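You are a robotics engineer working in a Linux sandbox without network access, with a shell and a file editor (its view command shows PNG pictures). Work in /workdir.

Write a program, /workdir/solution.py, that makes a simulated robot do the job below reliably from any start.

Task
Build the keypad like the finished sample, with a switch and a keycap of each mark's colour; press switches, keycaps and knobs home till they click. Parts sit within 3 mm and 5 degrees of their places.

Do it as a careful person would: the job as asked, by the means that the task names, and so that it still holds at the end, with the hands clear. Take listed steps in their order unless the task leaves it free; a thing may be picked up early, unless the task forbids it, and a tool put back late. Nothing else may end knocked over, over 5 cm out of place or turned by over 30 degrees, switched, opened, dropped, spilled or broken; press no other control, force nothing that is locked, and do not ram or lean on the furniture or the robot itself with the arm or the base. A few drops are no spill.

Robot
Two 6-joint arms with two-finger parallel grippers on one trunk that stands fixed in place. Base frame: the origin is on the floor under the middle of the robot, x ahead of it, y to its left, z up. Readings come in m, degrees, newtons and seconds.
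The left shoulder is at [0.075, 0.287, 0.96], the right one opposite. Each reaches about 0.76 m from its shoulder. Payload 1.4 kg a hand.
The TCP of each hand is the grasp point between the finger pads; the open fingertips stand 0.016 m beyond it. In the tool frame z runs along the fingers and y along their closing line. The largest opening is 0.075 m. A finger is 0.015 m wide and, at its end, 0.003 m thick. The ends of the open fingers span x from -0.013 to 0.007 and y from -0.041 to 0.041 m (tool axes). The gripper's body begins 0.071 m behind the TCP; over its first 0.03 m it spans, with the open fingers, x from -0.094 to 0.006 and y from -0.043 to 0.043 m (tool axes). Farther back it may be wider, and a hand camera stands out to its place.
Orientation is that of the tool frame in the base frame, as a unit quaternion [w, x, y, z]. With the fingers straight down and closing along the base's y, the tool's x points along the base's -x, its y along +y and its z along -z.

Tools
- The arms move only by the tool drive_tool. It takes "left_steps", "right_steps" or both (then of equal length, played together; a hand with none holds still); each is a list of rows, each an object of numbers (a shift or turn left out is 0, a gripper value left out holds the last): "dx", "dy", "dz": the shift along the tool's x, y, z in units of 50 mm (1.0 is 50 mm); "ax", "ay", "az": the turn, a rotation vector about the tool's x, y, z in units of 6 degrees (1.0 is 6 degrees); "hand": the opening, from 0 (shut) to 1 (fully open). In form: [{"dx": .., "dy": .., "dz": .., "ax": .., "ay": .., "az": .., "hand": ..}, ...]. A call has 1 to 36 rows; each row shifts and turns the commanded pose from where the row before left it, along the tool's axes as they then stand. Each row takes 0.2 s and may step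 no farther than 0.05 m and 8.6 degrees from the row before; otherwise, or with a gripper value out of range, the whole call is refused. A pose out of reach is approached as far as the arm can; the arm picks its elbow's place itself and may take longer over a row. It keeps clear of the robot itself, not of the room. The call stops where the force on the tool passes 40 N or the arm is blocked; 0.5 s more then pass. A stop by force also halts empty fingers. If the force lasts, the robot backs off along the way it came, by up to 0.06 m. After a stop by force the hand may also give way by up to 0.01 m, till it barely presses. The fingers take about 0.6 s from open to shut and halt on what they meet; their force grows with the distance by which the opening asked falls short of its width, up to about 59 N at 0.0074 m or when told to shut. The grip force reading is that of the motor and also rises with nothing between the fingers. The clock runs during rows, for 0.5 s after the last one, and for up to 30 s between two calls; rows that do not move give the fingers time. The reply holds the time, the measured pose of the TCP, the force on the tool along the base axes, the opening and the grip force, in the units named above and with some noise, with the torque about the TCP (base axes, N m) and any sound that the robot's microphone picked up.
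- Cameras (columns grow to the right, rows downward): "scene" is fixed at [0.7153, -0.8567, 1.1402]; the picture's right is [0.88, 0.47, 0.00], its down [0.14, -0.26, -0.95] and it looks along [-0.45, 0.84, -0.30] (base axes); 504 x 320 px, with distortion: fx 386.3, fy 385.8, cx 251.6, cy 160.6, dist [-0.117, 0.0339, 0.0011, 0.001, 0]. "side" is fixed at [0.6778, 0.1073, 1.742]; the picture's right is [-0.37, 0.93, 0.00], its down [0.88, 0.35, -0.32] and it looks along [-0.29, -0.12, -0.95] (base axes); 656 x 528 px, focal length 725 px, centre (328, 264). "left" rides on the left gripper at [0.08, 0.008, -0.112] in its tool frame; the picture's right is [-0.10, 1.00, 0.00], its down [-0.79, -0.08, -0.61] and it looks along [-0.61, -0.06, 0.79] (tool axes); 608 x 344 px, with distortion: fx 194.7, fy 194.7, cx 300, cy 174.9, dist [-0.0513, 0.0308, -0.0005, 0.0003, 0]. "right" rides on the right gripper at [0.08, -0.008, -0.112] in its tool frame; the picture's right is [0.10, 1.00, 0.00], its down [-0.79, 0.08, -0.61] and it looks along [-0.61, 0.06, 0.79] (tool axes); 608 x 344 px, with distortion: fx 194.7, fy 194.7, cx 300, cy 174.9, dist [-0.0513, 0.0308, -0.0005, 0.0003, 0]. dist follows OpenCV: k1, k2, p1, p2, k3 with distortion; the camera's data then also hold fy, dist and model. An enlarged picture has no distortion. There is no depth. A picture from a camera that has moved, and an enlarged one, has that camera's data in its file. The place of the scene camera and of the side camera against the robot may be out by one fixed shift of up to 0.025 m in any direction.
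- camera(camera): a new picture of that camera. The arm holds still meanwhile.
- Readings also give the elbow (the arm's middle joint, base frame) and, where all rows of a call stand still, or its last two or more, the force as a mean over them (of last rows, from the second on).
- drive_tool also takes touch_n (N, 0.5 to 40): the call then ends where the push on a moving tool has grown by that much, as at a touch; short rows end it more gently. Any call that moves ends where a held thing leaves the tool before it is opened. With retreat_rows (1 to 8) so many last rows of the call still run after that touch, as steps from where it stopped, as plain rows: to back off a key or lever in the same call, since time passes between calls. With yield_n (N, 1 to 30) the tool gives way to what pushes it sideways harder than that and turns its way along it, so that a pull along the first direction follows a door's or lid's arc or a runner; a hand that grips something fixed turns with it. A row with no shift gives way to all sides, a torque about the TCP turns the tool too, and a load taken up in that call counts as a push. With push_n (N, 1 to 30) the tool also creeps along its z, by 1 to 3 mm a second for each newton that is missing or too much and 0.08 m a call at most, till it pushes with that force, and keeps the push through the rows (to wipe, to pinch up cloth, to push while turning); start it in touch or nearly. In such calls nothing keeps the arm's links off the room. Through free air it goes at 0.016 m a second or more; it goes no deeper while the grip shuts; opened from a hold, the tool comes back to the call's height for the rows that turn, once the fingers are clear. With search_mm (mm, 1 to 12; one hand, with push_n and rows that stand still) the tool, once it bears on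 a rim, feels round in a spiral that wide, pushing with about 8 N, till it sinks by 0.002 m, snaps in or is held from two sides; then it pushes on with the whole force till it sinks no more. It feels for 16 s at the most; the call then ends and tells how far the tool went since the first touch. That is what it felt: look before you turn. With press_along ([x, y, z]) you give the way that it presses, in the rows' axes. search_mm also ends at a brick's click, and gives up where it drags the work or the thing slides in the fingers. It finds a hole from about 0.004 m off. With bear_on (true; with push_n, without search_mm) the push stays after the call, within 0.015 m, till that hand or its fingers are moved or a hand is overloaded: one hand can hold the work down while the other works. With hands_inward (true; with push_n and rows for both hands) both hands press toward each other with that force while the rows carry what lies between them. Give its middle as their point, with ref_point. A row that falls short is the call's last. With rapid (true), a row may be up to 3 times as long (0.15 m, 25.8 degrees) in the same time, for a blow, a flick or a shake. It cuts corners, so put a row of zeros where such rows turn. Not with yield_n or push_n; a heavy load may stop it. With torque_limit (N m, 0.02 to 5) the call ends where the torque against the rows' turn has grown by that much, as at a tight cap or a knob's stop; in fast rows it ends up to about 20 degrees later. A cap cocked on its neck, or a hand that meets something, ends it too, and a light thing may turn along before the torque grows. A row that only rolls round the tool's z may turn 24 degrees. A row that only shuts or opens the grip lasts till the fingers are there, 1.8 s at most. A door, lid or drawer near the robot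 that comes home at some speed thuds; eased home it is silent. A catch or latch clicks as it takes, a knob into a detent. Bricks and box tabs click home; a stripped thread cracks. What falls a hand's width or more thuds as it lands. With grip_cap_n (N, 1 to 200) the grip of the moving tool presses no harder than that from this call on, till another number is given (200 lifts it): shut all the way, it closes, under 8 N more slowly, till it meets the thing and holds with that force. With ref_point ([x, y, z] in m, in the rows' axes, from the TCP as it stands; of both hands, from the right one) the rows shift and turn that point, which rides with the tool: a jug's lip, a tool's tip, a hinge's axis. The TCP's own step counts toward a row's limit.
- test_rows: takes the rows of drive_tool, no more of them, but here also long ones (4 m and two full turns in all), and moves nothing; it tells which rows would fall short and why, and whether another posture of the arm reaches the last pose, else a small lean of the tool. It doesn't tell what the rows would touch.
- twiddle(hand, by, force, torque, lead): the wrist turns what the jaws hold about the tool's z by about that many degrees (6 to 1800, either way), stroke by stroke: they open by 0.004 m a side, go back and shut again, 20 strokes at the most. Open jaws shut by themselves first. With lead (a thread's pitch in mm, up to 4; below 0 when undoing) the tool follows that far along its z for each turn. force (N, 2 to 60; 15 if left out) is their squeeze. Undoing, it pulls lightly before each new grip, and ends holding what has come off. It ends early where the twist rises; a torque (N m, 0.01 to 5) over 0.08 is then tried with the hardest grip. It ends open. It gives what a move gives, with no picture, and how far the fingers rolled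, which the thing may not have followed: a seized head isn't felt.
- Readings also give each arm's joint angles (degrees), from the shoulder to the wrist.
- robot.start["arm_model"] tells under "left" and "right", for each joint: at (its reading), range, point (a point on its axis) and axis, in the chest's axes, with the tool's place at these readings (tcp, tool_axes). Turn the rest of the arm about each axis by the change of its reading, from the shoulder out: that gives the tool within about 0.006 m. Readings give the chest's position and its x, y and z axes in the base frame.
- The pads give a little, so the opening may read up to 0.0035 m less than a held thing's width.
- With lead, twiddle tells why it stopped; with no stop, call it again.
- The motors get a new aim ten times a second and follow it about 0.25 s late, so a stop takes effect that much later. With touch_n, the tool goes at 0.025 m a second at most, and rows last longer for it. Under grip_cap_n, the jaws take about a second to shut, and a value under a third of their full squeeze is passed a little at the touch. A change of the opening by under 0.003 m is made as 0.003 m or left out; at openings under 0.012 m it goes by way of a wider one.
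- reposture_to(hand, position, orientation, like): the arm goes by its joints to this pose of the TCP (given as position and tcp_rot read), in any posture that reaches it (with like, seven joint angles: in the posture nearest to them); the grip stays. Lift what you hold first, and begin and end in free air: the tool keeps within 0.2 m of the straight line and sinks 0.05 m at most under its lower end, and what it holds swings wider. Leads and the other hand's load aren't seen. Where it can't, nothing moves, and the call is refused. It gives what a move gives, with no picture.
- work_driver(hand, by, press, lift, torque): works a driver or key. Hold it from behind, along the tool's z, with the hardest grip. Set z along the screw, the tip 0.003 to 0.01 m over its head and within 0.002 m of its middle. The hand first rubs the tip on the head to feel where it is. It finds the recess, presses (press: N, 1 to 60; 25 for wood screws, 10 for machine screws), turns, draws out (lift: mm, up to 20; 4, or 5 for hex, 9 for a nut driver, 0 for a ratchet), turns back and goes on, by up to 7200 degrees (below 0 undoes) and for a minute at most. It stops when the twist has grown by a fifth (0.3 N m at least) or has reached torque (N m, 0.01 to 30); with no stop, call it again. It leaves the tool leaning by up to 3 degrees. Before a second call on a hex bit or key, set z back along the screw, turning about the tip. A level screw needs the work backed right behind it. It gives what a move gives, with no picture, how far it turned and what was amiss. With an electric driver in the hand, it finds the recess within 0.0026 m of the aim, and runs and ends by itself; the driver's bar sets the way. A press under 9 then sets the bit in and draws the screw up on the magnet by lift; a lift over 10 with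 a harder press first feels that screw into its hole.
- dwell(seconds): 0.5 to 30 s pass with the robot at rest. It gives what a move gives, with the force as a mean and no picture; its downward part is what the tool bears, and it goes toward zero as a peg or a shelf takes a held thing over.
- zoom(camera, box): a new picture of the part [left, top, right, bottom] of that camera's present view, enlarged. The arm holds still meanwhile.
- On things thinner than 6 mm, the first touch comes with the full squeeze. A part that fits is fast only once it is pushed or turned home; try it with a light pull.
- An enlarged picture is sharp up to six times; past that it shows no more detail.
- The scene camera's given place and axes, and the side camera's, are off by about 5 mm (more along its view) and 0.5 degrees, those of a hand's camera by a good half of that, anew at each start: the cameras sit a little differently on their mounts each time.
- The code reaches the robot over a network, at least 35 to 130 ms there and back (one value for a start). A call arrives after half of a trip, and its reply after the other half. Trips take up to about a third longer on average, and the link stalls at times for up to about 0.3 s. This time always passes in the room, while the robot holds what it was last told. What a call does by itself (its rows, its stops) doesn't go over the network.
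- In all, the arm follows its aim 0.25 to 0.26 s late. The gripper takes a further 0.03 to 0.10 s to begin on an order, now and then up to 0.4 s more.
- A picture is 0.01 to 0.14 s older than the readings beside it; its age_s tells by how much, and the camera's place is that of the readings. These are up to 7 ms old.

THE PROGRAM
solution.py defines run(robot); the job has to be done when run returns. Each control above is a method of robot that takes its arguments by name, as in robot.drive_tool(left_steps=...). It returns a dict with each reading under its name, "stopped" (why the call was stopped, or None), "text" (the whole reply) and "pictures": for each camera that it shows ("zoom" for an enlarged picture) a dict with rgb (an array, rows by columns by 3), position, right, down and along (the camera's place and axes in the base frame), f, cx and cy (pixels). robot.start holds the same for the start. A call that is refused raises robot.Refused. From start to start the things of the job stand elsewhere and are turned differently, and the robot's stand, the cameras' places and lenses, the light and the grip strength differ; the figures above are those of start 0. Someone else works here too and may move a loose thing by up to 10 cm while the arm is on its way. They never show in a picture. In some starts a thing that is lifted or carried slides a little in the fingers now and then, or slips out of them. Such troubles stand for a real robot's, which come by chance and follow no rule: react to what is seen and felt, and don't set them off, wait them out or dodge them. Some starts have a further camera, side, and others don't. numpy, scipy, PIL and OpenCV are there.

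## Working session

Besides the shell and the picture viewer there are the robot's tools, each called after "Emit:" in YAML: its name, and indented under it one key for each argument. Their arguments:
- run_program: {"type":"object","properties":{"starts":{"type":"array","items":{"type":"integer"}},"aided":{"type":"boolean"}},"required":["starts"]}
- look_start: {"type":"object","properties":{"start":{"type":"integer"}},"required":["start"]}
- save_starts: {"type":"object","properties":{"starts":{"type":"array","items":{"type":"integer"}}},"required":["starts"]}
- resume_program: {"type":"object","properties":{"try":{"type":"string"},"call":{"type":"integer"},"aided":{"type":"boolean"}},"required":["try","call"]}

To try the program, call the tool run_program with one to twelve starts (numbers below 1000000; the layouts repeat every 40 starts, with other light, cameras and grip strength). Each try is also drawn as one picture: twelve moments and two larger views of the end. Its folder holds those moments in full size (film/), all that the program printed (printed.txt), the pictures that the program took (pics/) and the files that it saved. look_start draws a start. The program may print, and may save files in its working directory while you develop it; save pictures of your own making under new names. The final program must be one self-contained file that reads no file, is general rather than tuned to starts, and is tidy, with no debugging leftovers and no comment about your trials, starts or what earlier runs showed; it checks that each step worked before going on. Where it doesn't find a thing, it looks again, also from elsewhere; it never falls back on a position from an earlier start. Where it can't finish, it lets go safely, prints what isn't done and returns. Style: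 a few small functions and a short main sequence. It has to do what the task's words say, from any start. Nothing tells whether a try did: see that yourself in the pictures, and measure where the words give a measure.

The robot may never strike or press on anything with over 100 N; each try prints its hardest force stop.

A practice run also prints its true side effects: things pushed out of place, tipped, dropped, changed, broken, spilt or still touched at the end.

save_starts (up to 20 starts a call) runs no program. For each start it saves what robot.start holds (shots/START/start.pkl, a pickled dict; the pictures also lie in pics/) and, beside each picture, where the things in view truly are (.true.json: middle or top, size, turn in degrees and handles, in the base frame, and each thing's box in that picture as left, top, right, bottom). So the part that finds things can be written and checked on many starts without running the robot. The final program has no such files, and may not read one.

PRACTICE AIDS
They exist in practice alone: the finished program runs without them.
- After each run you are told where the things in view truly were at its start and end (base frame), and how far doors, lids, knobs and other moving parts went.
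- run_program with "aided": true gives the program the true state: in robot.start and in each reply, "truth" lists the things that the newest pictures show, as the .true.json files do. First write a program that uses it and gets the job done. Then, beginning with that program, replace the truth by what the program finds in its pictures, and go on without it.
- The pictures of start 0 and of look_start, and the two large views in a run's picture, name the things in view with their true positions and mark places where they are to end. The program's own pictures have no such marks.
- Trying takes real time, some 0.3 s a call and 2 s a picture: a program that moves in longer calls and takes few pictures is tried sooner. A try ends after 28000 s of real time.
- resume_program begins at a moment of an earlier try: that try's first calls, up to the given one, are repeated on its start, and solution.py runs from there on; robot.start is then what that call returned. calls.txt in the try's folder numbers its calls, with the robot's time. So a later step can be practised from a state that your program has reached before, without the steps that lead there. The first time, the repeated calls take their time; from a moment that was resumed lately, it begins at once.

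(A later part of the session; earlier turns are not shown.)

Emit:
run_program:
  starts: [12000,12001,12004,12008,12010,12012,12014,12020,12033,12037,12038,12039]

```text
start 12000: the program ran to its end; ended at 1264 s after 685 calls; force stops 0; side effects: none; picture: runs/057_start12000/film.png
truly, at the start (base frame, m): keypad case middle [0.563, -0.04, 0.768], turned -90.0 degrees; keypad bezel middle [0.455, -0.03, 0.754], turned -90.0 degrees; green key switch middle [0.504, -0.071, 0.758], turned 170.0 degrees; green keycap middle [0.499, -0.112, 0.755], turned 110.0 degrees; red key switch middle [0.614, 0.074, 0.758], turned 159.0 degrees; red keycap middle [0.512, -0.276, 0.755], turned 90.0 degrees; blue key switch middle [0.441, 0.328, 0.758], turned -141.0 degrees; blue keycap middle [0.4, -0.048, 0.755], turned 69.0 degrees; yellow key switch middle [0.429, 0.098, 0.758], turned -51.0 degrees; yellow keycap middle [0.531, -0.167, 0.755], turned -141.0 degrees; purple key switch middle [0.445, 0.288, 0.758], turned 52.0 degrees; purple keycap middle [0.43, -0.178, 0.755], turned 168.0 degrees; orange key switch middle [0.48, 0.109, 0.758], turned -29.0 degrees; orange keycap middle [0.587, -0.171, 0.755], turned 107.0 degrees; brass knob middle [0.623, 0.01, 0.758], turned -174.0 degrees; brass knob middle [0.589, -0.247, 0.758], turned -172.0 degrees
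truly, at the end (base frame, m): keypad case middle [0.439, 0.224, 0.768], turned -92.0 degrees; keypad bezel middle [0.438, 0.225, 0.77], turned -92.0 degrees; green key switch middle [0.44, 0.272, 0.769], turned 89.0 degrees; green keycap middle [0.44, 0.272, 0.777], turned 89.0 degrees; red key switch middle [0.439, 0.253, 0.769], turned 88.0 degrees; red keycap middle [0.439, 0.253, 0.777], turned -2.0 degrees; blue key switch middle [0.439, 0.234, 0.769], turned 88.0 degrees; blue keycap middle [0.439, 0.234, 0.777], turned 88.0 degrees; yellow key switch middle [0.438, 0.215, 0.769], turned -92.0 degrees; yellow keycap middle [0.438, 0.215, 0.777], turned 88.0 degrees; purple key switch middle [0.438, 0.196, 0.769], turned -1.0 degrees; purple keycap middle [0.438, 0.196, 0.777], turned 88.0 degrees; orange key switch middle [0.437, 0.177, 0.769], turned 178.0 degrees; orange keycap middle [0.437, 0.177, 0.777], turned -2.0 degrees; brass knob middle [0.436, 0.149, 0.782], turned 130.0 degrees; brass knob middle [0.441, 0.3, 0.782], turned 103.0 degrees
case: it is not where it was seen

start 12001: the program ran to its end; ended at 1075 s after 590 calls; force stops 0; side effects: none; picture: runs/057_start12001/film.png
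truly, at the start (base frame, m): keypad case middle [0.562, 0.032, 0.768], turned -78.0 degrees; keypad bezel middle [0.405, 0.07, 0.754], turned -90.0 degrees; green key switch middle [0.359, 0.242, 0.758], turned -105.0 degrees; green keycap middle [0.601, -0.159, 0.755], turned 135.0 degrees; red key switch middle [0.405, 0.327, 0.758], turned -60.0 degrees; red keycap middle [0.485, 0.135, 0.755], turned 115.0 degrees; blue key switch middle [0.482, -0.005, 0.758], turned 56.0 degrees; blue keycap middle [0.434, 0.21, 0.755], turned 73.0 degrees; yellow key switch middle [0.356, 0.117, 0.758], turned -78.0 degrees; yellow keycap middle [0.471, 0.036, 0.755], turned 120.0 degrees; purple key switch middle [0.537, 0.185, 0.758], turned -90.0 degrees; purple keycap middle [0.514, -0.116, 0.755], turned -35.0 degrees; orange key switch middle [0.36, 0.402, 0.758], turned -118.0 degrees; orange keycap middle [0.441, -0.081, 0.755], turned 59.0 degrees; brass knob middle [0.469, 0.089, 0.758], turned -150.0 degrees; brass knob middle [0.357, -0.054, 0.758], turned 28.0 degrees
truly, at the end (base frame, m): keypad case middle [0.415, 0.285, 0.768], turned -81.0 degrees; keypad bezel middle [0.415, 0.286, 0.77], turned -81.0 degrees; green key switch middle [0.408, 0.332, 0.769], turned -171.0 degrees; green keycap middle [0.408, 0.332, 0.777], turned 9.0 degrees; red key switch middle [0.411, 0.314, 0.769], turned -171.0 degrees; red keycap middle [0.411, 0.314, 0.777], turned 99.0 degrees; blue key switch middle [0.414, 0.295, 0.769], turned 9.0 degrees; blue keycap middle [0.414, 0.295, 0.777], turned 9.0 degrees; yellow key switch middle [0.417, 0.276, 0.769], turned -173.0 degrees; yellow keycap middle [0.417, 0.276, 0.777], turned 100.0 degrees; purple key switch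 middle [0.42, 0.257, 0.769], turned -170.0 degrees; purple keycap middle [0.42, 0.257, 0.777], turned 9.0 degrees; orange key switch middle [0.423, 0.238, 0.769], turned -171.0 degrees; orange keycap middle [0.423, 0.238, 0.777], turned 10.0 degrees; brass knob middle [0.403, 0.36, 0.782], turned -139.0 degrees; brass knob middle [0.427, 0.21, 0.782], turned 69.0 degrees

start 12004: the program ran to its end; ended at 1149 s after 645 calls; force stops 0; side effects: none; picture: runs/057_start12004/film.png
truly, at the start (base frame, m): keypad case middle [0.551, -0.08, 0.768], turned 105.0 degrees; keypad bezel middle [0.405, -0.03, 0.754], turned -90.0 degrees; green key switch middle [0.451, 0.106, 0.758], turned 25.0 degrees; green keycap middle [0.465, -0.066, 0.755], turned 23.0 degrees; red key switch middle [0.497, 0.052, 0.758], turned 148.0 degrees; red keycap middle [0.453, -0.26, 0.755], turned 89.0 degrees; blue key switch middle [0.396, 0.318, 0.758], turned -46.0 degrees; blue keycap middle [0.456, -0.154, 0.755], turned 89.0 degrees; yellow key switch middle [0.365, 0.196, 0.758], turned 173.0 degrees; yellow keycap middle [0.362, 0.126, 0.755], turned -38.0 degrees; purple key switch middle [0.356, -0.107, 0.758], turned 169.0 degrees; purple keycap middle [0.574, -0.25, 0.755], turned -93.0 degrees; orange key switch middle [0.4, 0.209, 0.758], turned -78.0 degrees; orange keycap middle [0.443, -0.3, 0.755], turned -30.0 degrees; brass knob middle [0.414, -0.153, 0.758], turned -7.0 degrees; brass knob middle [0.393, -0.296, 0.758], turned -172.0 degrees
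truly, at the end (base frame, m): keypad case middle [0.496, -0.177, 0.768], turned 107.0 degrees; keypad bezel middle [0.496, -0.177, 0.77], turned -73.0 degrees; green key switch middle [0.509, -0.223, 0.769], turned 104.0 degrees; green keycap middle [0.509, -0.223, 0.777], turned 17.0 degrees; red key switch middle [0.504, -0.205, 0.769], turned -164.0 degrees; red keycap middle [0.504, -0.205, 0.777], turned 106.0 degrees; blue key switch middle [0.499, -0.186, 0.769], turned 16.0 degrees; blue keycap middle [0.499, -0.186, 0.777], turned 17.0 degrees; yellow key switch middle [0.493, -0.168, 0.768], turned -74.0 degrees; yellow keycap middle [0.493, -0.168, 0.777], turned 16.0 degrees; purple key switch middle [0.488, -0.15, 0.769], turned -162.0 degrees; purple keycap middle [0.488, -0.15, 0.777], turned -164.0 degrees; orange key switch middle [0.482, -0.132, 0.769], turned 16.0 degrees; orange keycap middle [0.482, -0.132, 0.777], turned 16.0 degrees; brass knob middle [0.474, -0.104, 0.782], turned -5.0 degrees; brass knob middle [0.518, -0.25, 0.782], turned -170.0 degrees
case: it is not where it was seen

start 12008: the program ran to its end; ended at 1126 s after 620 calls; force stops 0; side effects: none; picture: runs/057_start12008/film.png
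truly, at the start (base frame, m): keypad case middle [0.526, -0.019, 0.768], turned -94.0 degrees; keypad bezel middle [0.355, 0.12, 0.754], turned -90.0 degrees; green key switch middle [0.343, 0.451, 0.758], turned 4.0 degrees; green keycap middle [0.468, 0.029, 0.755], turned 160.0 degrees; red key switch middle [0.345, 0.391, 0.758], turned -76.0 degrees; red keycap middle [0.393, -0.065, 0.755], turned -130.0 degrees; blue key switch middle [0.334, 0.275, 0.758], turned 7.0 degrees; blue keycap middle [0.424, 0.163, 0.755], turned 130.0 degrees; yellow key switch middle [0.301, 0.065, 0.758], turned -101.0 degrees; yellow keycap middle [0.421, 0.048, 0.755], turned -167.0 degrees; purple key switch middle [0.443, 0.224, 0.758], turned 24.0 degrees; purple keycap middle [0.443, -0.071, 0.755], turned -1.0 degrees; orange key switch middle [0.322, 0.35, 0.758], turned 38.0 degrees; orange keycap middle [0.426, -0.111, 0.755], turned -142.0 degrees; brass knob middle [0.46, 0.083, 0.758], turned -166.0 degrees; brass knob middle [0.341, -0.008, 0.758], turned 61.0 degrees
truly, at the end (base frame, m): keypad case middle [0.376, 0.344, 0.768], turned -99.0 degrees; keypad bezel middle [0.377, 0.343, 0.77], turned -99.0 degrees; green key switch middle [0.383, 0.391, 0.769], turned -9.0 degrees; green keycap middle [0.383, 0.391, 0.777], turned 81.0 degrees; red key switch middle [0.38, 0.372, 0.769], turned 81.0 degrees; red keycap middle [0.38, 0.372, 0.777], turned 81.0 degrees; blue key switch middle [0.378, 0.353, 0.769], turned 172.0 degrees; blue keycap middle [0.378, 0.353, 0.777], turned 81.0 degrees; yellow key switch middle [0.375, 0.334, 0.769], turned 172.0 degrees; yellow keycap middle [0.375, 0.334, 0.777], turned 171.0 degrees; purple key switch middle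 [0.372, 0.315, 0.769], turned -99.0 degrees; purple keycap middle [0.372, 0.315, 0.777], turned 172.0 degrees; orange key switch middle [0.369, 0.296, 0.769], turned 170.0 degrees; orange keycap middle [0.369, 0.296, 0.777], turned -8.0 degrees; brass knob middle [0.365, 0.268, 0.782], turned 175.0 degrees; brass knob middle [0.388, 0.419, 0.782], turned 72.0 degrees

start 12010: the program ran to its end; ended at 981 s after 545 calls; force stops 0; side effects: none; picture: runs/057_start12010/film.png
truly, at the start (base frame, m): keypad case middle [0.431, 0.046, 0.768], turned 94.0 degrees; keypad bezel middle [0.305, 0.02, 0.754], turned -90.0 degrees; green key switch middle [0.303, 0.145, 0.758], turned 105.0 degrees; green keycap middle [0.385, -0.242, 0.755], turned -49.0 degrees; red key switch middle [0.327, 0.236, 0.758], turned -36.0 degrees; red keycap middle [0.349, -0.107, 0.755], turned -90.0 degrees; blue key switch middle [0.283, -0.114, 0.758], turned 57.0 degrees; blue keycap middle [0.237, -0.097, 0.755], turned -149.0 degrees; yellow key switch middle [0.292, 0.337, 0.758], turned 2.0 degrees; yellow keycap middle [0.477, -0.094, 0.755], turned 131.0 degrees; purple key switch middle [0.338, 0.387, 0.758], turned 98.0 degrees; purple keycap middle [0.25, 0.003, 0.755], turned -158.0 degrees; orange key switch middle [0.362, 0.133, 0.758], turned 162.0 degrees; orange keycap middle [0.27, -0.2, 0.755], turned -28.0 degrees; brass knob middle [0.432, -0.127, 0.758], turned -96.0 degrees; brass knob middle [0.362, -0.013, 0.758], turned -11.0 degrees
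truly, at the end (base frame, m): keypad case middle [0.432, 0.046, 0.768], turned 94.0 degrees; keypad bezel middle [0.432, 0.046, 0.77], turned -86.0 degrees; green key switch middle [0.435, -0.001, 0.769], turned 5.0 degrees; green keycap middle [0.435, -0.001, 0.777], turned 4.0 degrees; red key switch middle [0.434, 0.018, 0.769], turned -84.0 degrees; red keycap middle [0.434, 0.018, 0.777], turned -86.0 degrees; blue key switch middle [0.432, 0.037, 0.769], turned 95.0 degrees; blue keycap middle [0.432, 0.037, 0.777], turned 95.0 degrees; yellow key switch middle [0.431, 0.056, 0.769], turned -85.0 degrees; yellow keycap middle [0.431, 0.056, 0.777], turned 4.0 degrees; purple key switch middle [0.429, 0.075, 0.769], turned 5.0 degrees; purple keycap middle [0.429, 0.075, 0.777], turned -175.0 degrees; orange key switch middle [0.428, 0.094, 0.769], turned 94.0 degrees; orange keycap middle [0.428, 0.094, 0.777], turned -86.0 degrees; brass knob middle [0.437, -0.03, 0.782], turned 14.0 degrees; brass knob middle [0.426, 0.122, 0.782], turned -144.0 degrees

start 12012: the program ran to its end; ended at 1380 s after 721 calls; force stops 0; side effects: none; picture: runs/057_start12012/film.png
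truly, at the start (base frame, m): keypad case middle [0.52, 0.07, 0.768], turned -90.0 degrees; keypad bezel middle [0.405, 0.07, 0.754], turned -90.0 degrees; green key switch middle [0.455, 0.076, 0.758], turned -64.0 degrees; green keycap middle [0.594, -0.094, 0.755], turned -81.0 degrees; red key switch middle [0.42, 0.402, 0.758], turned -45.0 degrees; red keycap middle [0.569, -0.165, 0.755], turned -166.0 degrees; blue key switch middle [0.458, 0.026, 0.758], turned 21.0 degrees; blue keycap middle [0.499, -0.077, 0.755], turned 17.0 degrees; yellow key switch middle [0.394, 0.266, 0.758], turned -176.0 degrees; yellow keycap middle [0.417, -0.079, 0.755], turned 64.0 degrees; purple key switch middle [0.45, 0.273, 0.758], turned -144.0 degrees; purple keycap middle [0.573, -0.024, 0.755], turned -126.0 degrees; orange key switch middle [0.397, 0.204, 0.758], turned -49.0 degrees; orange keycap middle [0.453, -0.027, 0.755], turned -1.0 degrees; brass knob middle [0.545, -0.075, 0.758], turned -105.0 degrees; brass knob middle [0.413, -0.211, 0.758], turned -152.0 degrees
truly, at the end (base frame, m): keypad case middle [0.424, 0.275, 0.768], turned -91.0 degrees; keypad bezel middle [0.424, 0.275, 0.77], turned -91.0 degrees; green key switch middle [0.426, 0.322, 0.769], turned 179.0 degrees; green keycap middle [0.426, 0.322, 0.777], turned 178.0 degrees; red key switch middle [0.425, 0.303, 0.769], turned 179.0 degrees; red keycap middle [0.425, 0.303, 0.777], turned 89.0 degrees; blue key switch middle [0.425, 0.284, 0.769], turned -92.0 degrees; blue keycap middle [0.425, 0.284, 0.777], turned -91.0 degrees; yellow key switch middle [0.424, 0.265, 0.769], turned 89.0 degrees; yellow keycap middle [0.424, 0.265, 0.777], turned -1.0 degrees; purple key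 switch middle [0.424, 0.246, 0.769], turned 88.0 degrees; purple keycap middle [0.424, 0.246, 0.777], turned 89.0 degrees; orange key switch middle [0.423, 0.227, 0.769], turned 87.0 degrees; orange keycap middle [0.423, 0.227, 0.777], turned -93.0 degrees; brass knob middle [0.426, 0.35, 0.782], turned 151.0 degrees; brass knob middle [0.422, 0.199, 0.782], turned 57.0 degrees
red switch: it is not where it was seen

start 12014: the program ran to its end; ended at 1245 s after 680 calls; force stops 0; side effects: none; picture: runs/057_start12014/film.png
truly, at the start (base frame, m): keypad case middle [0.592, -0.068, 0.768], turned -170.0 degrees; keypad bezel middle [0.513, -0.146, 0.754], turned 0.0 degrees; green key switch middle [0.409, 0.077, 0.758], turned -101.0 degrees; green keycap middle [0.509, -0.307, 0.755], turned 78.0 degrees; red key switch middle [0.401, 0.22, 0.758], turned 116.0 degrees; red keycap middle [0.634, -0.331, 0.755], turned 154.0 degrees; blue key switch middle [0.413, 0.148, 0.758], turned 117.0 degrees; blue keycap middle [0.418, -0.031, 0.755], turned -161.0 degrees; yellow key switch middle [0.565, 0.014, 0.758], turned 167.0 degrees; yellow keycap middle [0.488, 0.037, 0.755], turned 19.0 degrees; purple key switch middle [0.475, 0.092, 0.758], turned 128.0 degrees; purple keycap middle [0.549, -0.305, 0.755], turned 94.0 degrees; orange key switch middle [0.503, -0.228, 0.758], turned 75.0 degrees; orange keycap middle [0.645, -0.149, 0.755], turned 113.0 degrees; brass knob middle [0.458, -0.077, 0.758], turned -144.0 degrees; brass knob middle [0.62, -0.219, 0.758], turned 78.0 degrees
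truly, at the end (base frame, m): keypad case middle [0.492, -0.291, 0.768], turned 175.0 degrees; keypad bezel middle [0.493, -0.291, 0.77], turned -5.0 degrees; green key switch middle [0.54, -0.295, 0.769], turned 86.0 degrees; green keycap middle [0.54, -0.295, 0.777], turned -94.0 degrees; red key switch middle [0.521, -0.293, 0.769], turned 85.0 degrees; red keycap middle [0.521, -0.293, 0.777], turned 175.0 degrees; blue key switch middle [0.502, -0.292, 0.769], turned -5.0 degrees; blue keycap middle [0.502, -0.292, 0.777], turned 175.0 degrees; yellow key switch middle [0.483, -0.29, 0.769], turned 85.0 degrees; yellow keycap middle [0.483, -0.29, 0.777], turned -5.0 degrees; purple key switch middle [0.464, -0.288, 0.769], turned 85.0 degrees; purple keycap middle [0.464, -0.288, 0.777], turned 85.0 degrees; orange key switch middle [0.445, -0.287, 0.769], turned 85.0 degrees; orange keycap middle [0.445, -0.287, 0.777], turned 85.0 degrees; brass knob middle [0.568, -0.297, 0.782], turned -149.0 degrees; brass knob middle [0.416, -0.284, 0.782], turned -18.0 degrees
white bezel: it slipped out of the fingers

start 12020: the program ran to its end; ended at 1325 s after 701 calls; force stops 0; side effects: none; picture: runs/057_start12020/film.png
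truly, at the start (base frame, m): keypad case middle [0.573, 0.05, 0.768], turned -88.0 degrees; keypad bezel middle [0.455, 0.02, 0.754], turned -90.0 degrees; green key switch middle [0.49, 0.253, 0.758], turned 66.0 degrees; green keycap middle [0.557, -0.176, 0.755], turned 177.0 degrees; red key switch middle [0.575, -0.094, 0.758], turned -135.0 degrees; red keycap middle [0.593, -0.214, 0.755], turned 139.0 degrees; blue key switch middle [0.631, 0.066, 0.758], turned 25.0 degrees; blue keycap middle [0.471, -0.113, 0.755], turned -170.0 degrees; yellow key switch middle [0.458, 0.187, 0.758], turned -79.0 degrees; yellow keycap middle [0.421, -0.115, 0.755], turned -90.0 degrees; purple key switch middle [0.484, 0.29, 0.758], turned 106.0 degrees; purple keycap middle [0.515, -0.165, 0.755], turned -44.0 degrees; orange key switch middle [0.44, 0.149, 0.758], turned 75.0 degrees; orange keycap middle [0.414, 0.06, 0.755], turned -60.0 degrees; brass knob middle [0.394, 0.004, 0.758], turned 131.0 degrees; brass knob middle [0.566, -0.258, 0.758], turned 155.0 degrees
truly, at the end (base frame, m): keypad case middle [0.423, 0.224, 0.768], turned -89.0 degrees; keypad bezel middle [0.423, 0.224, 0.77], turned -89.0 degrees; green key switch middle [0.422, 0.272, 0.769], turned -89.0 degrees; green keycap middle [0.422, 0.272, 0.777], turned -178.0 degrees; red key switch middle [0.422, 0.253, 0.769], turned 92.0 degrees; red keycap middle [0.422, 0.253, 0.777], turned -178.0 degrees; blue key switch middle [0.423, 0.234, 0.769], turned -90.0 degrees; blue keycap middle [0.423, 0.234, 0.777], turned -178.0 degrees; yellow key switch middle [0.423, 0.215, 0.769], turned -180.0 degrees; yellow keycap middle [0.423, 0.215, 0.777], turned -88.0 degrees; purple key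 switch middle [0.424, 0.196, 0.769], turned -89.0 degrees; purple keycap middle [0.424, 0.196, 0.777], turned -179.0 degrees; orange key switch middle [0.424, 0.177, 0.769], turned -179.0 degrees; orange keycap middle [0.424, 0.177, 0.777], turned -178.0 degrees; brass knob middle [0.421, 0.3, 0.782], turned 42.0 degrees; brass knob middle [0.425, 0.148, 0.782], turned 37.0 degrees
case: the place is empty after all

start 12033: the program ran to its end; ended at 1309 s after 694 calls; force stops 0; side effects: none; picture: runs/057_start12033/film.png
truly, at the start (base frame, m): keypad case middle [0.542, 0.035, 0.768], turned -85.0 degrees; keypad bezel middle [0.455, 0.07, 0.754], turned -90.0 degrees; green key switch middle [0.567, 0.158, 0.758], turned -62.0 degrees; green keycap middle [0.382, 0.107, 0.755], turned -8.0 degrees; red key switch middle [0.485, 0.413, 0.758], turned 160.0 degrees; red keycap middle [0.649, -0.126, 0.755], turned -93.0 degrees; blue key switch middle [0.423, 0.258, 0.758], turned 123.0 degrees; blue keycap middle [0.618, -0.031, 0.755], turned -121.0 degrees; yellow key switch middle [0.489, 0.219, 0.758], turned -142.0 degrees; yellow keycap middle [0.456, -0.054, 0.755], turned 40.0 degrees; purple key switch middle [0.495, 0.366, 0.758], turned -151.0 degrees; purple keycap middle [0.635, 0.073, 0.755], turned 81.0 degrees; orange key switch middle [0.628, 0.131, 0.758], turned 98.0 degrees; orange keycap middle [0.404, -0.203, 0.755], turned -133.0 degrees; brass knob middle [0.406, 0.007, 0.758], turned -108.0 degrees; brass knob middle [0.461, -0.114, 0.758], turned -170.0 degrees
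truly, at the end (base frame, m): keypad case middle [0.397, 0.285, 0.768], turned -86.0 degrees; keypad bezel middle [0.397, 0.284, 0.77], turned -86.0 degrees; green key switch middle [0.394, 0.332, 0.769], turned 4.0 degrees; green keycap middle [0.394, 0.332, 0.777], turned -86.0 degrees; red key switch middle [0.395, 0.313, 0.769], turned 94.0 degrees; red keycap middle [0.395, 0.313, 0.777], turned -176.0 degrees; blue key switch middle [0.397, 0.294, 0.768], turned -86.0 degrees; blue keycap middle [0.397, 0.294, 0.777], turned -176.0 degrees; yellow key switch middle [0.398, 0.275, 0.769], turned -177.0 degrees; yellow keycap middle [0.398, 0.275, 0.777], turned 3.0 degrees; purple key switch middle [0.399, 0.256, 0.769], turned -176.0 degrees; purple keycap middle [0.399, 0.256, 0.777], turned 4.0 degrees; orange key switch middle [0.4, 0.237, 0.769], turned 4.0 degrees; orange keycap middle [0.4, 0.237, 0.777], turned 94.0 degrees; brass knob middle [0.392, 0.36, 0.782], turned -94.0 degrees; brass knob middle [0.402, 0.209, 0.782], turned 131.0 degrees
blue keycap: it is not where it was seen
blue keycap: it is not where it was seen
blue keycap: the hand does not get round it

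start 12037: the program ran to its end; ended at 1327 s after 712 calls; force stops 0; side effects: none; picture: runs/057_start12037/film.png
truly, at the start (base frame, m): keypad case middle [0.52, -0.03, 0.768], turned -90.0 degrees; keypad bezel middle [0.405, -0.03, 0.754], turned -90.0 degrees; green key switch middle [0.47, -0.004, 0.758], turned 89.0 degrees; green keycap middle [0.458, 0.054, 0.755], turned 31.0 degrees; red key switch middle [0.418, 0.249, 0.758], turned -165.0 degrees; red keycap middle [0.352, -0.08, 0.755], turned -124.0 degrees; blue key switch middle [0.407, -0.174, 0.758], turned -93.0 degrees; blue keycap middle [0.46, -0.135, 0.755], turned -164.0 degrees; yellow key switch middle [0.572, -0.168, 0.758], turned -16.0 degrees; yellow keycap middle [0.39, 0.11, 0.755], turned 5.0 degrees; purple key switch middle [0.424, 0.186, 0.758], turned 19.0 degrees; purple keycap middle [0.578, -0.045, 0.755], turned -135.0 degrees; orange key switch middle [0.362, 0.151, 0.758], turned -176.0 degrees; orange keycap middle [0.499, -0.237, 0.755], turned -102.0 degrees; brass knob middle [0.51, -0.167, 0.758], turned -153.0 degrees; brass knob middle [0.564, -0.254, 0.758], turned -174.0 degrees
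truly, at the end (base frame, m): keypad case middle [0.414, 0.196, 0.768], turned -92.0 degrees; keypad bezel middle [0.413, 0.196, 0.77], turned -92.0 degrees; green key switch middle [0.415, 0.244, 0.769], turned -2.0 degrees; green keycap middle [0.415, 0.244, 0.777], turned -92.0 degrees; red key switch middle [0.415, 0.225, 0.769], turned 88.0 degrees; red keycap middle [0.415, 0.225, 0.777], turned -92.0 degrees; blue key switch middle [0.414, 0.206, 0.769], turned 178.0 degrees; blue keycap middle [0.414, 0.206, 0.777], turned 88.0 degrees; yellow key switch middle [0.413, 0.187, 0.769], turned -93.0 degrees; yellow keycap middle [0.413, 0.187, 0.777], turned -92.0 degrees; purple key switch middle [0.412, 0.168, 0.769], turned -91.0 degrees; purple keycap middle [0.412, 0.168, 0.777], turned 88.0 degrees; orange key switch middle [0.412, 0.148, 0.769], turned 87.0 degrees; orange keycap middle [0.412, 0.148, 0.777], turned 178.0 degrees; brass knob middle [0.416, 0.272, 0.782], turned 56.0 degrees; brass knob middle [0.411, 0.12, 0.782], turned 67.0 degrees

start 12038: the program ran to its end; ended at 957 s after 549 calls; force stops 0; side effects: none; picture: runs/057_start12038/film.png
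truly, at the start (base frame, m): keypad case middle [0.465, -0.094, 0.768], turned -85.0 degrees; keypad bezel middle [0.331, -0.108, 0.754], turned -101.0 degrees; green key switch middle [0.524, 0.029, 0.758], turned -132.0 degrees; green keycap middle [0.405, -0.002, 0.755], turned -66.0 degrees; red key switch middle [0.402, 0.236, 0.758], turned 19.0 degrees; red keycap middle [0.406, -0.182, 0.755], turned -86.0 degrees; blue key switch middle [0.333, 0.016, 0.758], turned -164.0 degrees; blue keycap middle [0.323, 0.085, 0.755], turned 90.0 degrees; yellow key switch middle [0.355, 0.268, 0.758], turned 69.0 degrees; yellow keycap middle [0.476, -0.216, 0.755], turned 0.0 degrees; purple key switch middle [0.288, 0.101, 0.758], turned -70.0 degrees; purple keycap middle [0.534, -0.074, 0.755], turned -142.0 degrees; orange key switch middle [0.368, 0.083, 0.758], turned 57.0 degrees; orange keycap middle [0.414, -0.275, 0.755], turned 47.0 degrees; brass knob middle [0.525, -0.237, 0.758], turned 178.0 degrees; brass knob middle [0.403, -0.361, 0.758], turned -98.0 degrees
truly, at the end (base frame, m): keypad case middle [0.465, -0.094, 0.768], turned -86.0 degrees; keypad bezel middle [0.464, -0.093, 0.77], turned -86.0 degrees; green key switch middle [0.461, -0.046, 0.769], turned -177.0 degrees; green keycap middle [0.461, -0.046, 0.777], turned 4.0 degrees; red key switch middle [0.462, -0.065, 0.769], turned 4.0 degrees; red keycap middle [0.462, -0.065, 0.777], turned -86.0 degrees; blue key switch middle [0.464, -0.084, 0.769], turned -176.0 degrees; blue keycap middle [0.464, -0.084, 0.777], turned 94.0 degrees; yellow key switch middle [0.465, -0.103, 0.769], turned 94.0 degrees; yellow keycap middle [0.465, -0.103, 0.777], turned 4.0 degrees; purple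 key switch middle [0.467, -0.122, 0.769], turned 4.0 degrees; purple keycap middle [0.467, -0.122, 0.777], turned -86.0 degrees; orange key switch middle [0.468, -0.141, 0.769], turned 3.0 degrees; orange keycap middle [0.468, -0.141, 0.777], turned -86.0 degrees; brass knob middle [0.459, -0.018, 0.782], turned 19.0 degrees; brass knob middle [0.47, -0.169, 0.782], turned -106.0 degrees

start 12039: the program ran to its end; ended at 1201 s after 662 calls; force stops 0; side effects: none; picture: runs/057_start12039/film.png
truly, at the start (base frame, m): keypad case middle [0.561, 0.081, 0.768], turned -89.0 degrees; keypad bezel middle [0.472, 0.05, 0.754], turned -77.0 degrees; green key switch middle [0.613, 0.17, 0.758], turned -174.0 degrees; green keycap middle [0.43, 0.063, 0.755], turned 64.0 degrees; red key switch middle [0.406, 0.426, 0.758], turned -106.0 degrees; red keycap middle [0.384, 0.118, 0.755], turned -8.0 degrees; blue key switch middle [0.49, 0.195, 0.758], turned 10.0 degrees; blue keycap middle [0.391, -0.078, 0.755], turned -145.0 degrees; yellow key switch middle [0.437, 0.298, 0.758], turned 69.0 degrees; yellow keycap middle [0.627, 0.076, 0.755], turned 156.0 degrees; purple key switch middle [0.448, 0.398, 0.758], turned -9.0 degrees; purple keycap middle [0.542, -0.152, 0.755], turned -33.0 degrees; orange key switch middle [0.41, 0.172, 0.758], turned -70.0 degrees; orange keycap middle [0.502, -0.105, 0.755], turned 39.0 degrees; brass knob middle [0.629, -0.049, 0.758], turned -72.0 degrees; brass knob middle [0.49, -0.215, 0.758], turned 72.0 degrees
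truly, at the end (base frame, m): keypad case middle [0.462, 0.254, 0.768], turned -89.0 degrees; keypad bezel middle [0.462, 0.255, 0.77], turned -89.0 degrees; green key switch middle [0.462, 0.302, 0.769], turned 91.0 degrees; green keycap middle [0.462, 0.302, 0.777], turned 1.0 degrees; red key switch middle [0.462, 0.283, 0.769], turned -178.0 degrees; red keycap middle [0.462, 0.283, 0.777], turned 1.0 degrees; blue key switch middle [0.462, 0.264, 0.769], turned -179.0 degrees; blue keycap middle [0.462, 0.264, 0.777], turned -89.0 degrees; yellow key switch middle [0.462, 0.245, 0.769], turned -89.0 degrees; yellow keycap middle [0.462, 0.245, 0.777], turned 91.0 degrees; purple key switch middle [0.463, 0.226, 0.769], turned -90.0 degrees; purple keycap middle [0.463, 0.226, 0.777], turned -90.0 degrees; orange key switch middle [0.463, 0.207, 0.769], turned 180.0 degrees; orange keycap middle [0.463, 0.207, 0.777], turned -90.0 degrees; brass knob middle [0.462, 0.33, 0.782], turned 157.0 degrees; brass knob middle [0.463, 0.178, 0.782], turned -76.0 degrees
```

```bash
cd /workdir; cmp solution.py dev/prog_055.py && echo same; grep -nE "open\(|pickle|imread|imwrite|np\.load|json|import |truth|aided|debug|TODO|trial|\bstart [0-9]|earlier run|sleep" solution.py; echo; grep -n "print(" solution.py; echo; grep -nE "^\s*#|  # " solution.py | cut -c1-150; awk 'length>120' solution.py | wc -l; python3 -m pyflakes solution.py 2>&1 | head
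```

```text
same
6:import copy
7:from contextlib import contextmanager, suppress
8:from dataclasses import dataclass, replace
9:from functools import cached_property
10:from itertools import product
12:import cv2
13:import numpy as np
14:from scipy.optimize import linear_sum_assignment
15:from scipy.spatial import ConvexHull
16:from scipy.spatial.transform import Rotation

1684:        print(f"{subject}: {setback}")
1756:        print(f"Not done: {colour} {kind.name}")
1758:        print(f"Not done: {clicks_owed(bench)} of the parts did not click home")

30:# ---------------------------------------------------------------- poses and shapes
171:    turns: int      # in how many ways round it fits
172:    width: float    # between the fingers
174:    grip: float     # height of the fingertips on it
175:    home: float = 0.0    # height of its foot in the case, once it is home
176:    rim: float = 0.0     # how far above home it comes to rest if it misses its seat
177:    plunge: float = 0.0  # how far it may be lowered beyond that without being pressed
179:    hollow: bool = False  # whether the last solid of its shape is a hollow by which it can be told
180:    case: Pose = None    # for the case taken by a post: the case's own frame
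229:BOARD = prism(112, 62, -30, 42)  # room for the sample and the board beneath it, which juts out on one side
232:# ---------------------------------------------------------------- pictures
410:# ---------------------------------------------------------------- finding things
425:PROPPED = 8 * DEG  # a part that leans more than this has come to rest against something
563:# ---------------------------------------------------------------- the arms
791:# ---------------------------------------------------------------- what is where
1097:# ---------------------------------------------------------------- choosing a grasp
1113:    pose: Pose      # of the part as it lies
1114:    hand: Pose      # in the frame of that pose
1115:    width: float    # of the part between the fingers
1116:    target: Pose    # of that pose: in the case's frame for a seat, in the base frame for a stop on the table
1361:# ---------------------------------------------------------------- taking a part
1523:# ---------------------------------------------------------------- fitting a part
1675:# ---------------------------------------------------------------- the job
0
python3.13: No module named pyflakes
```

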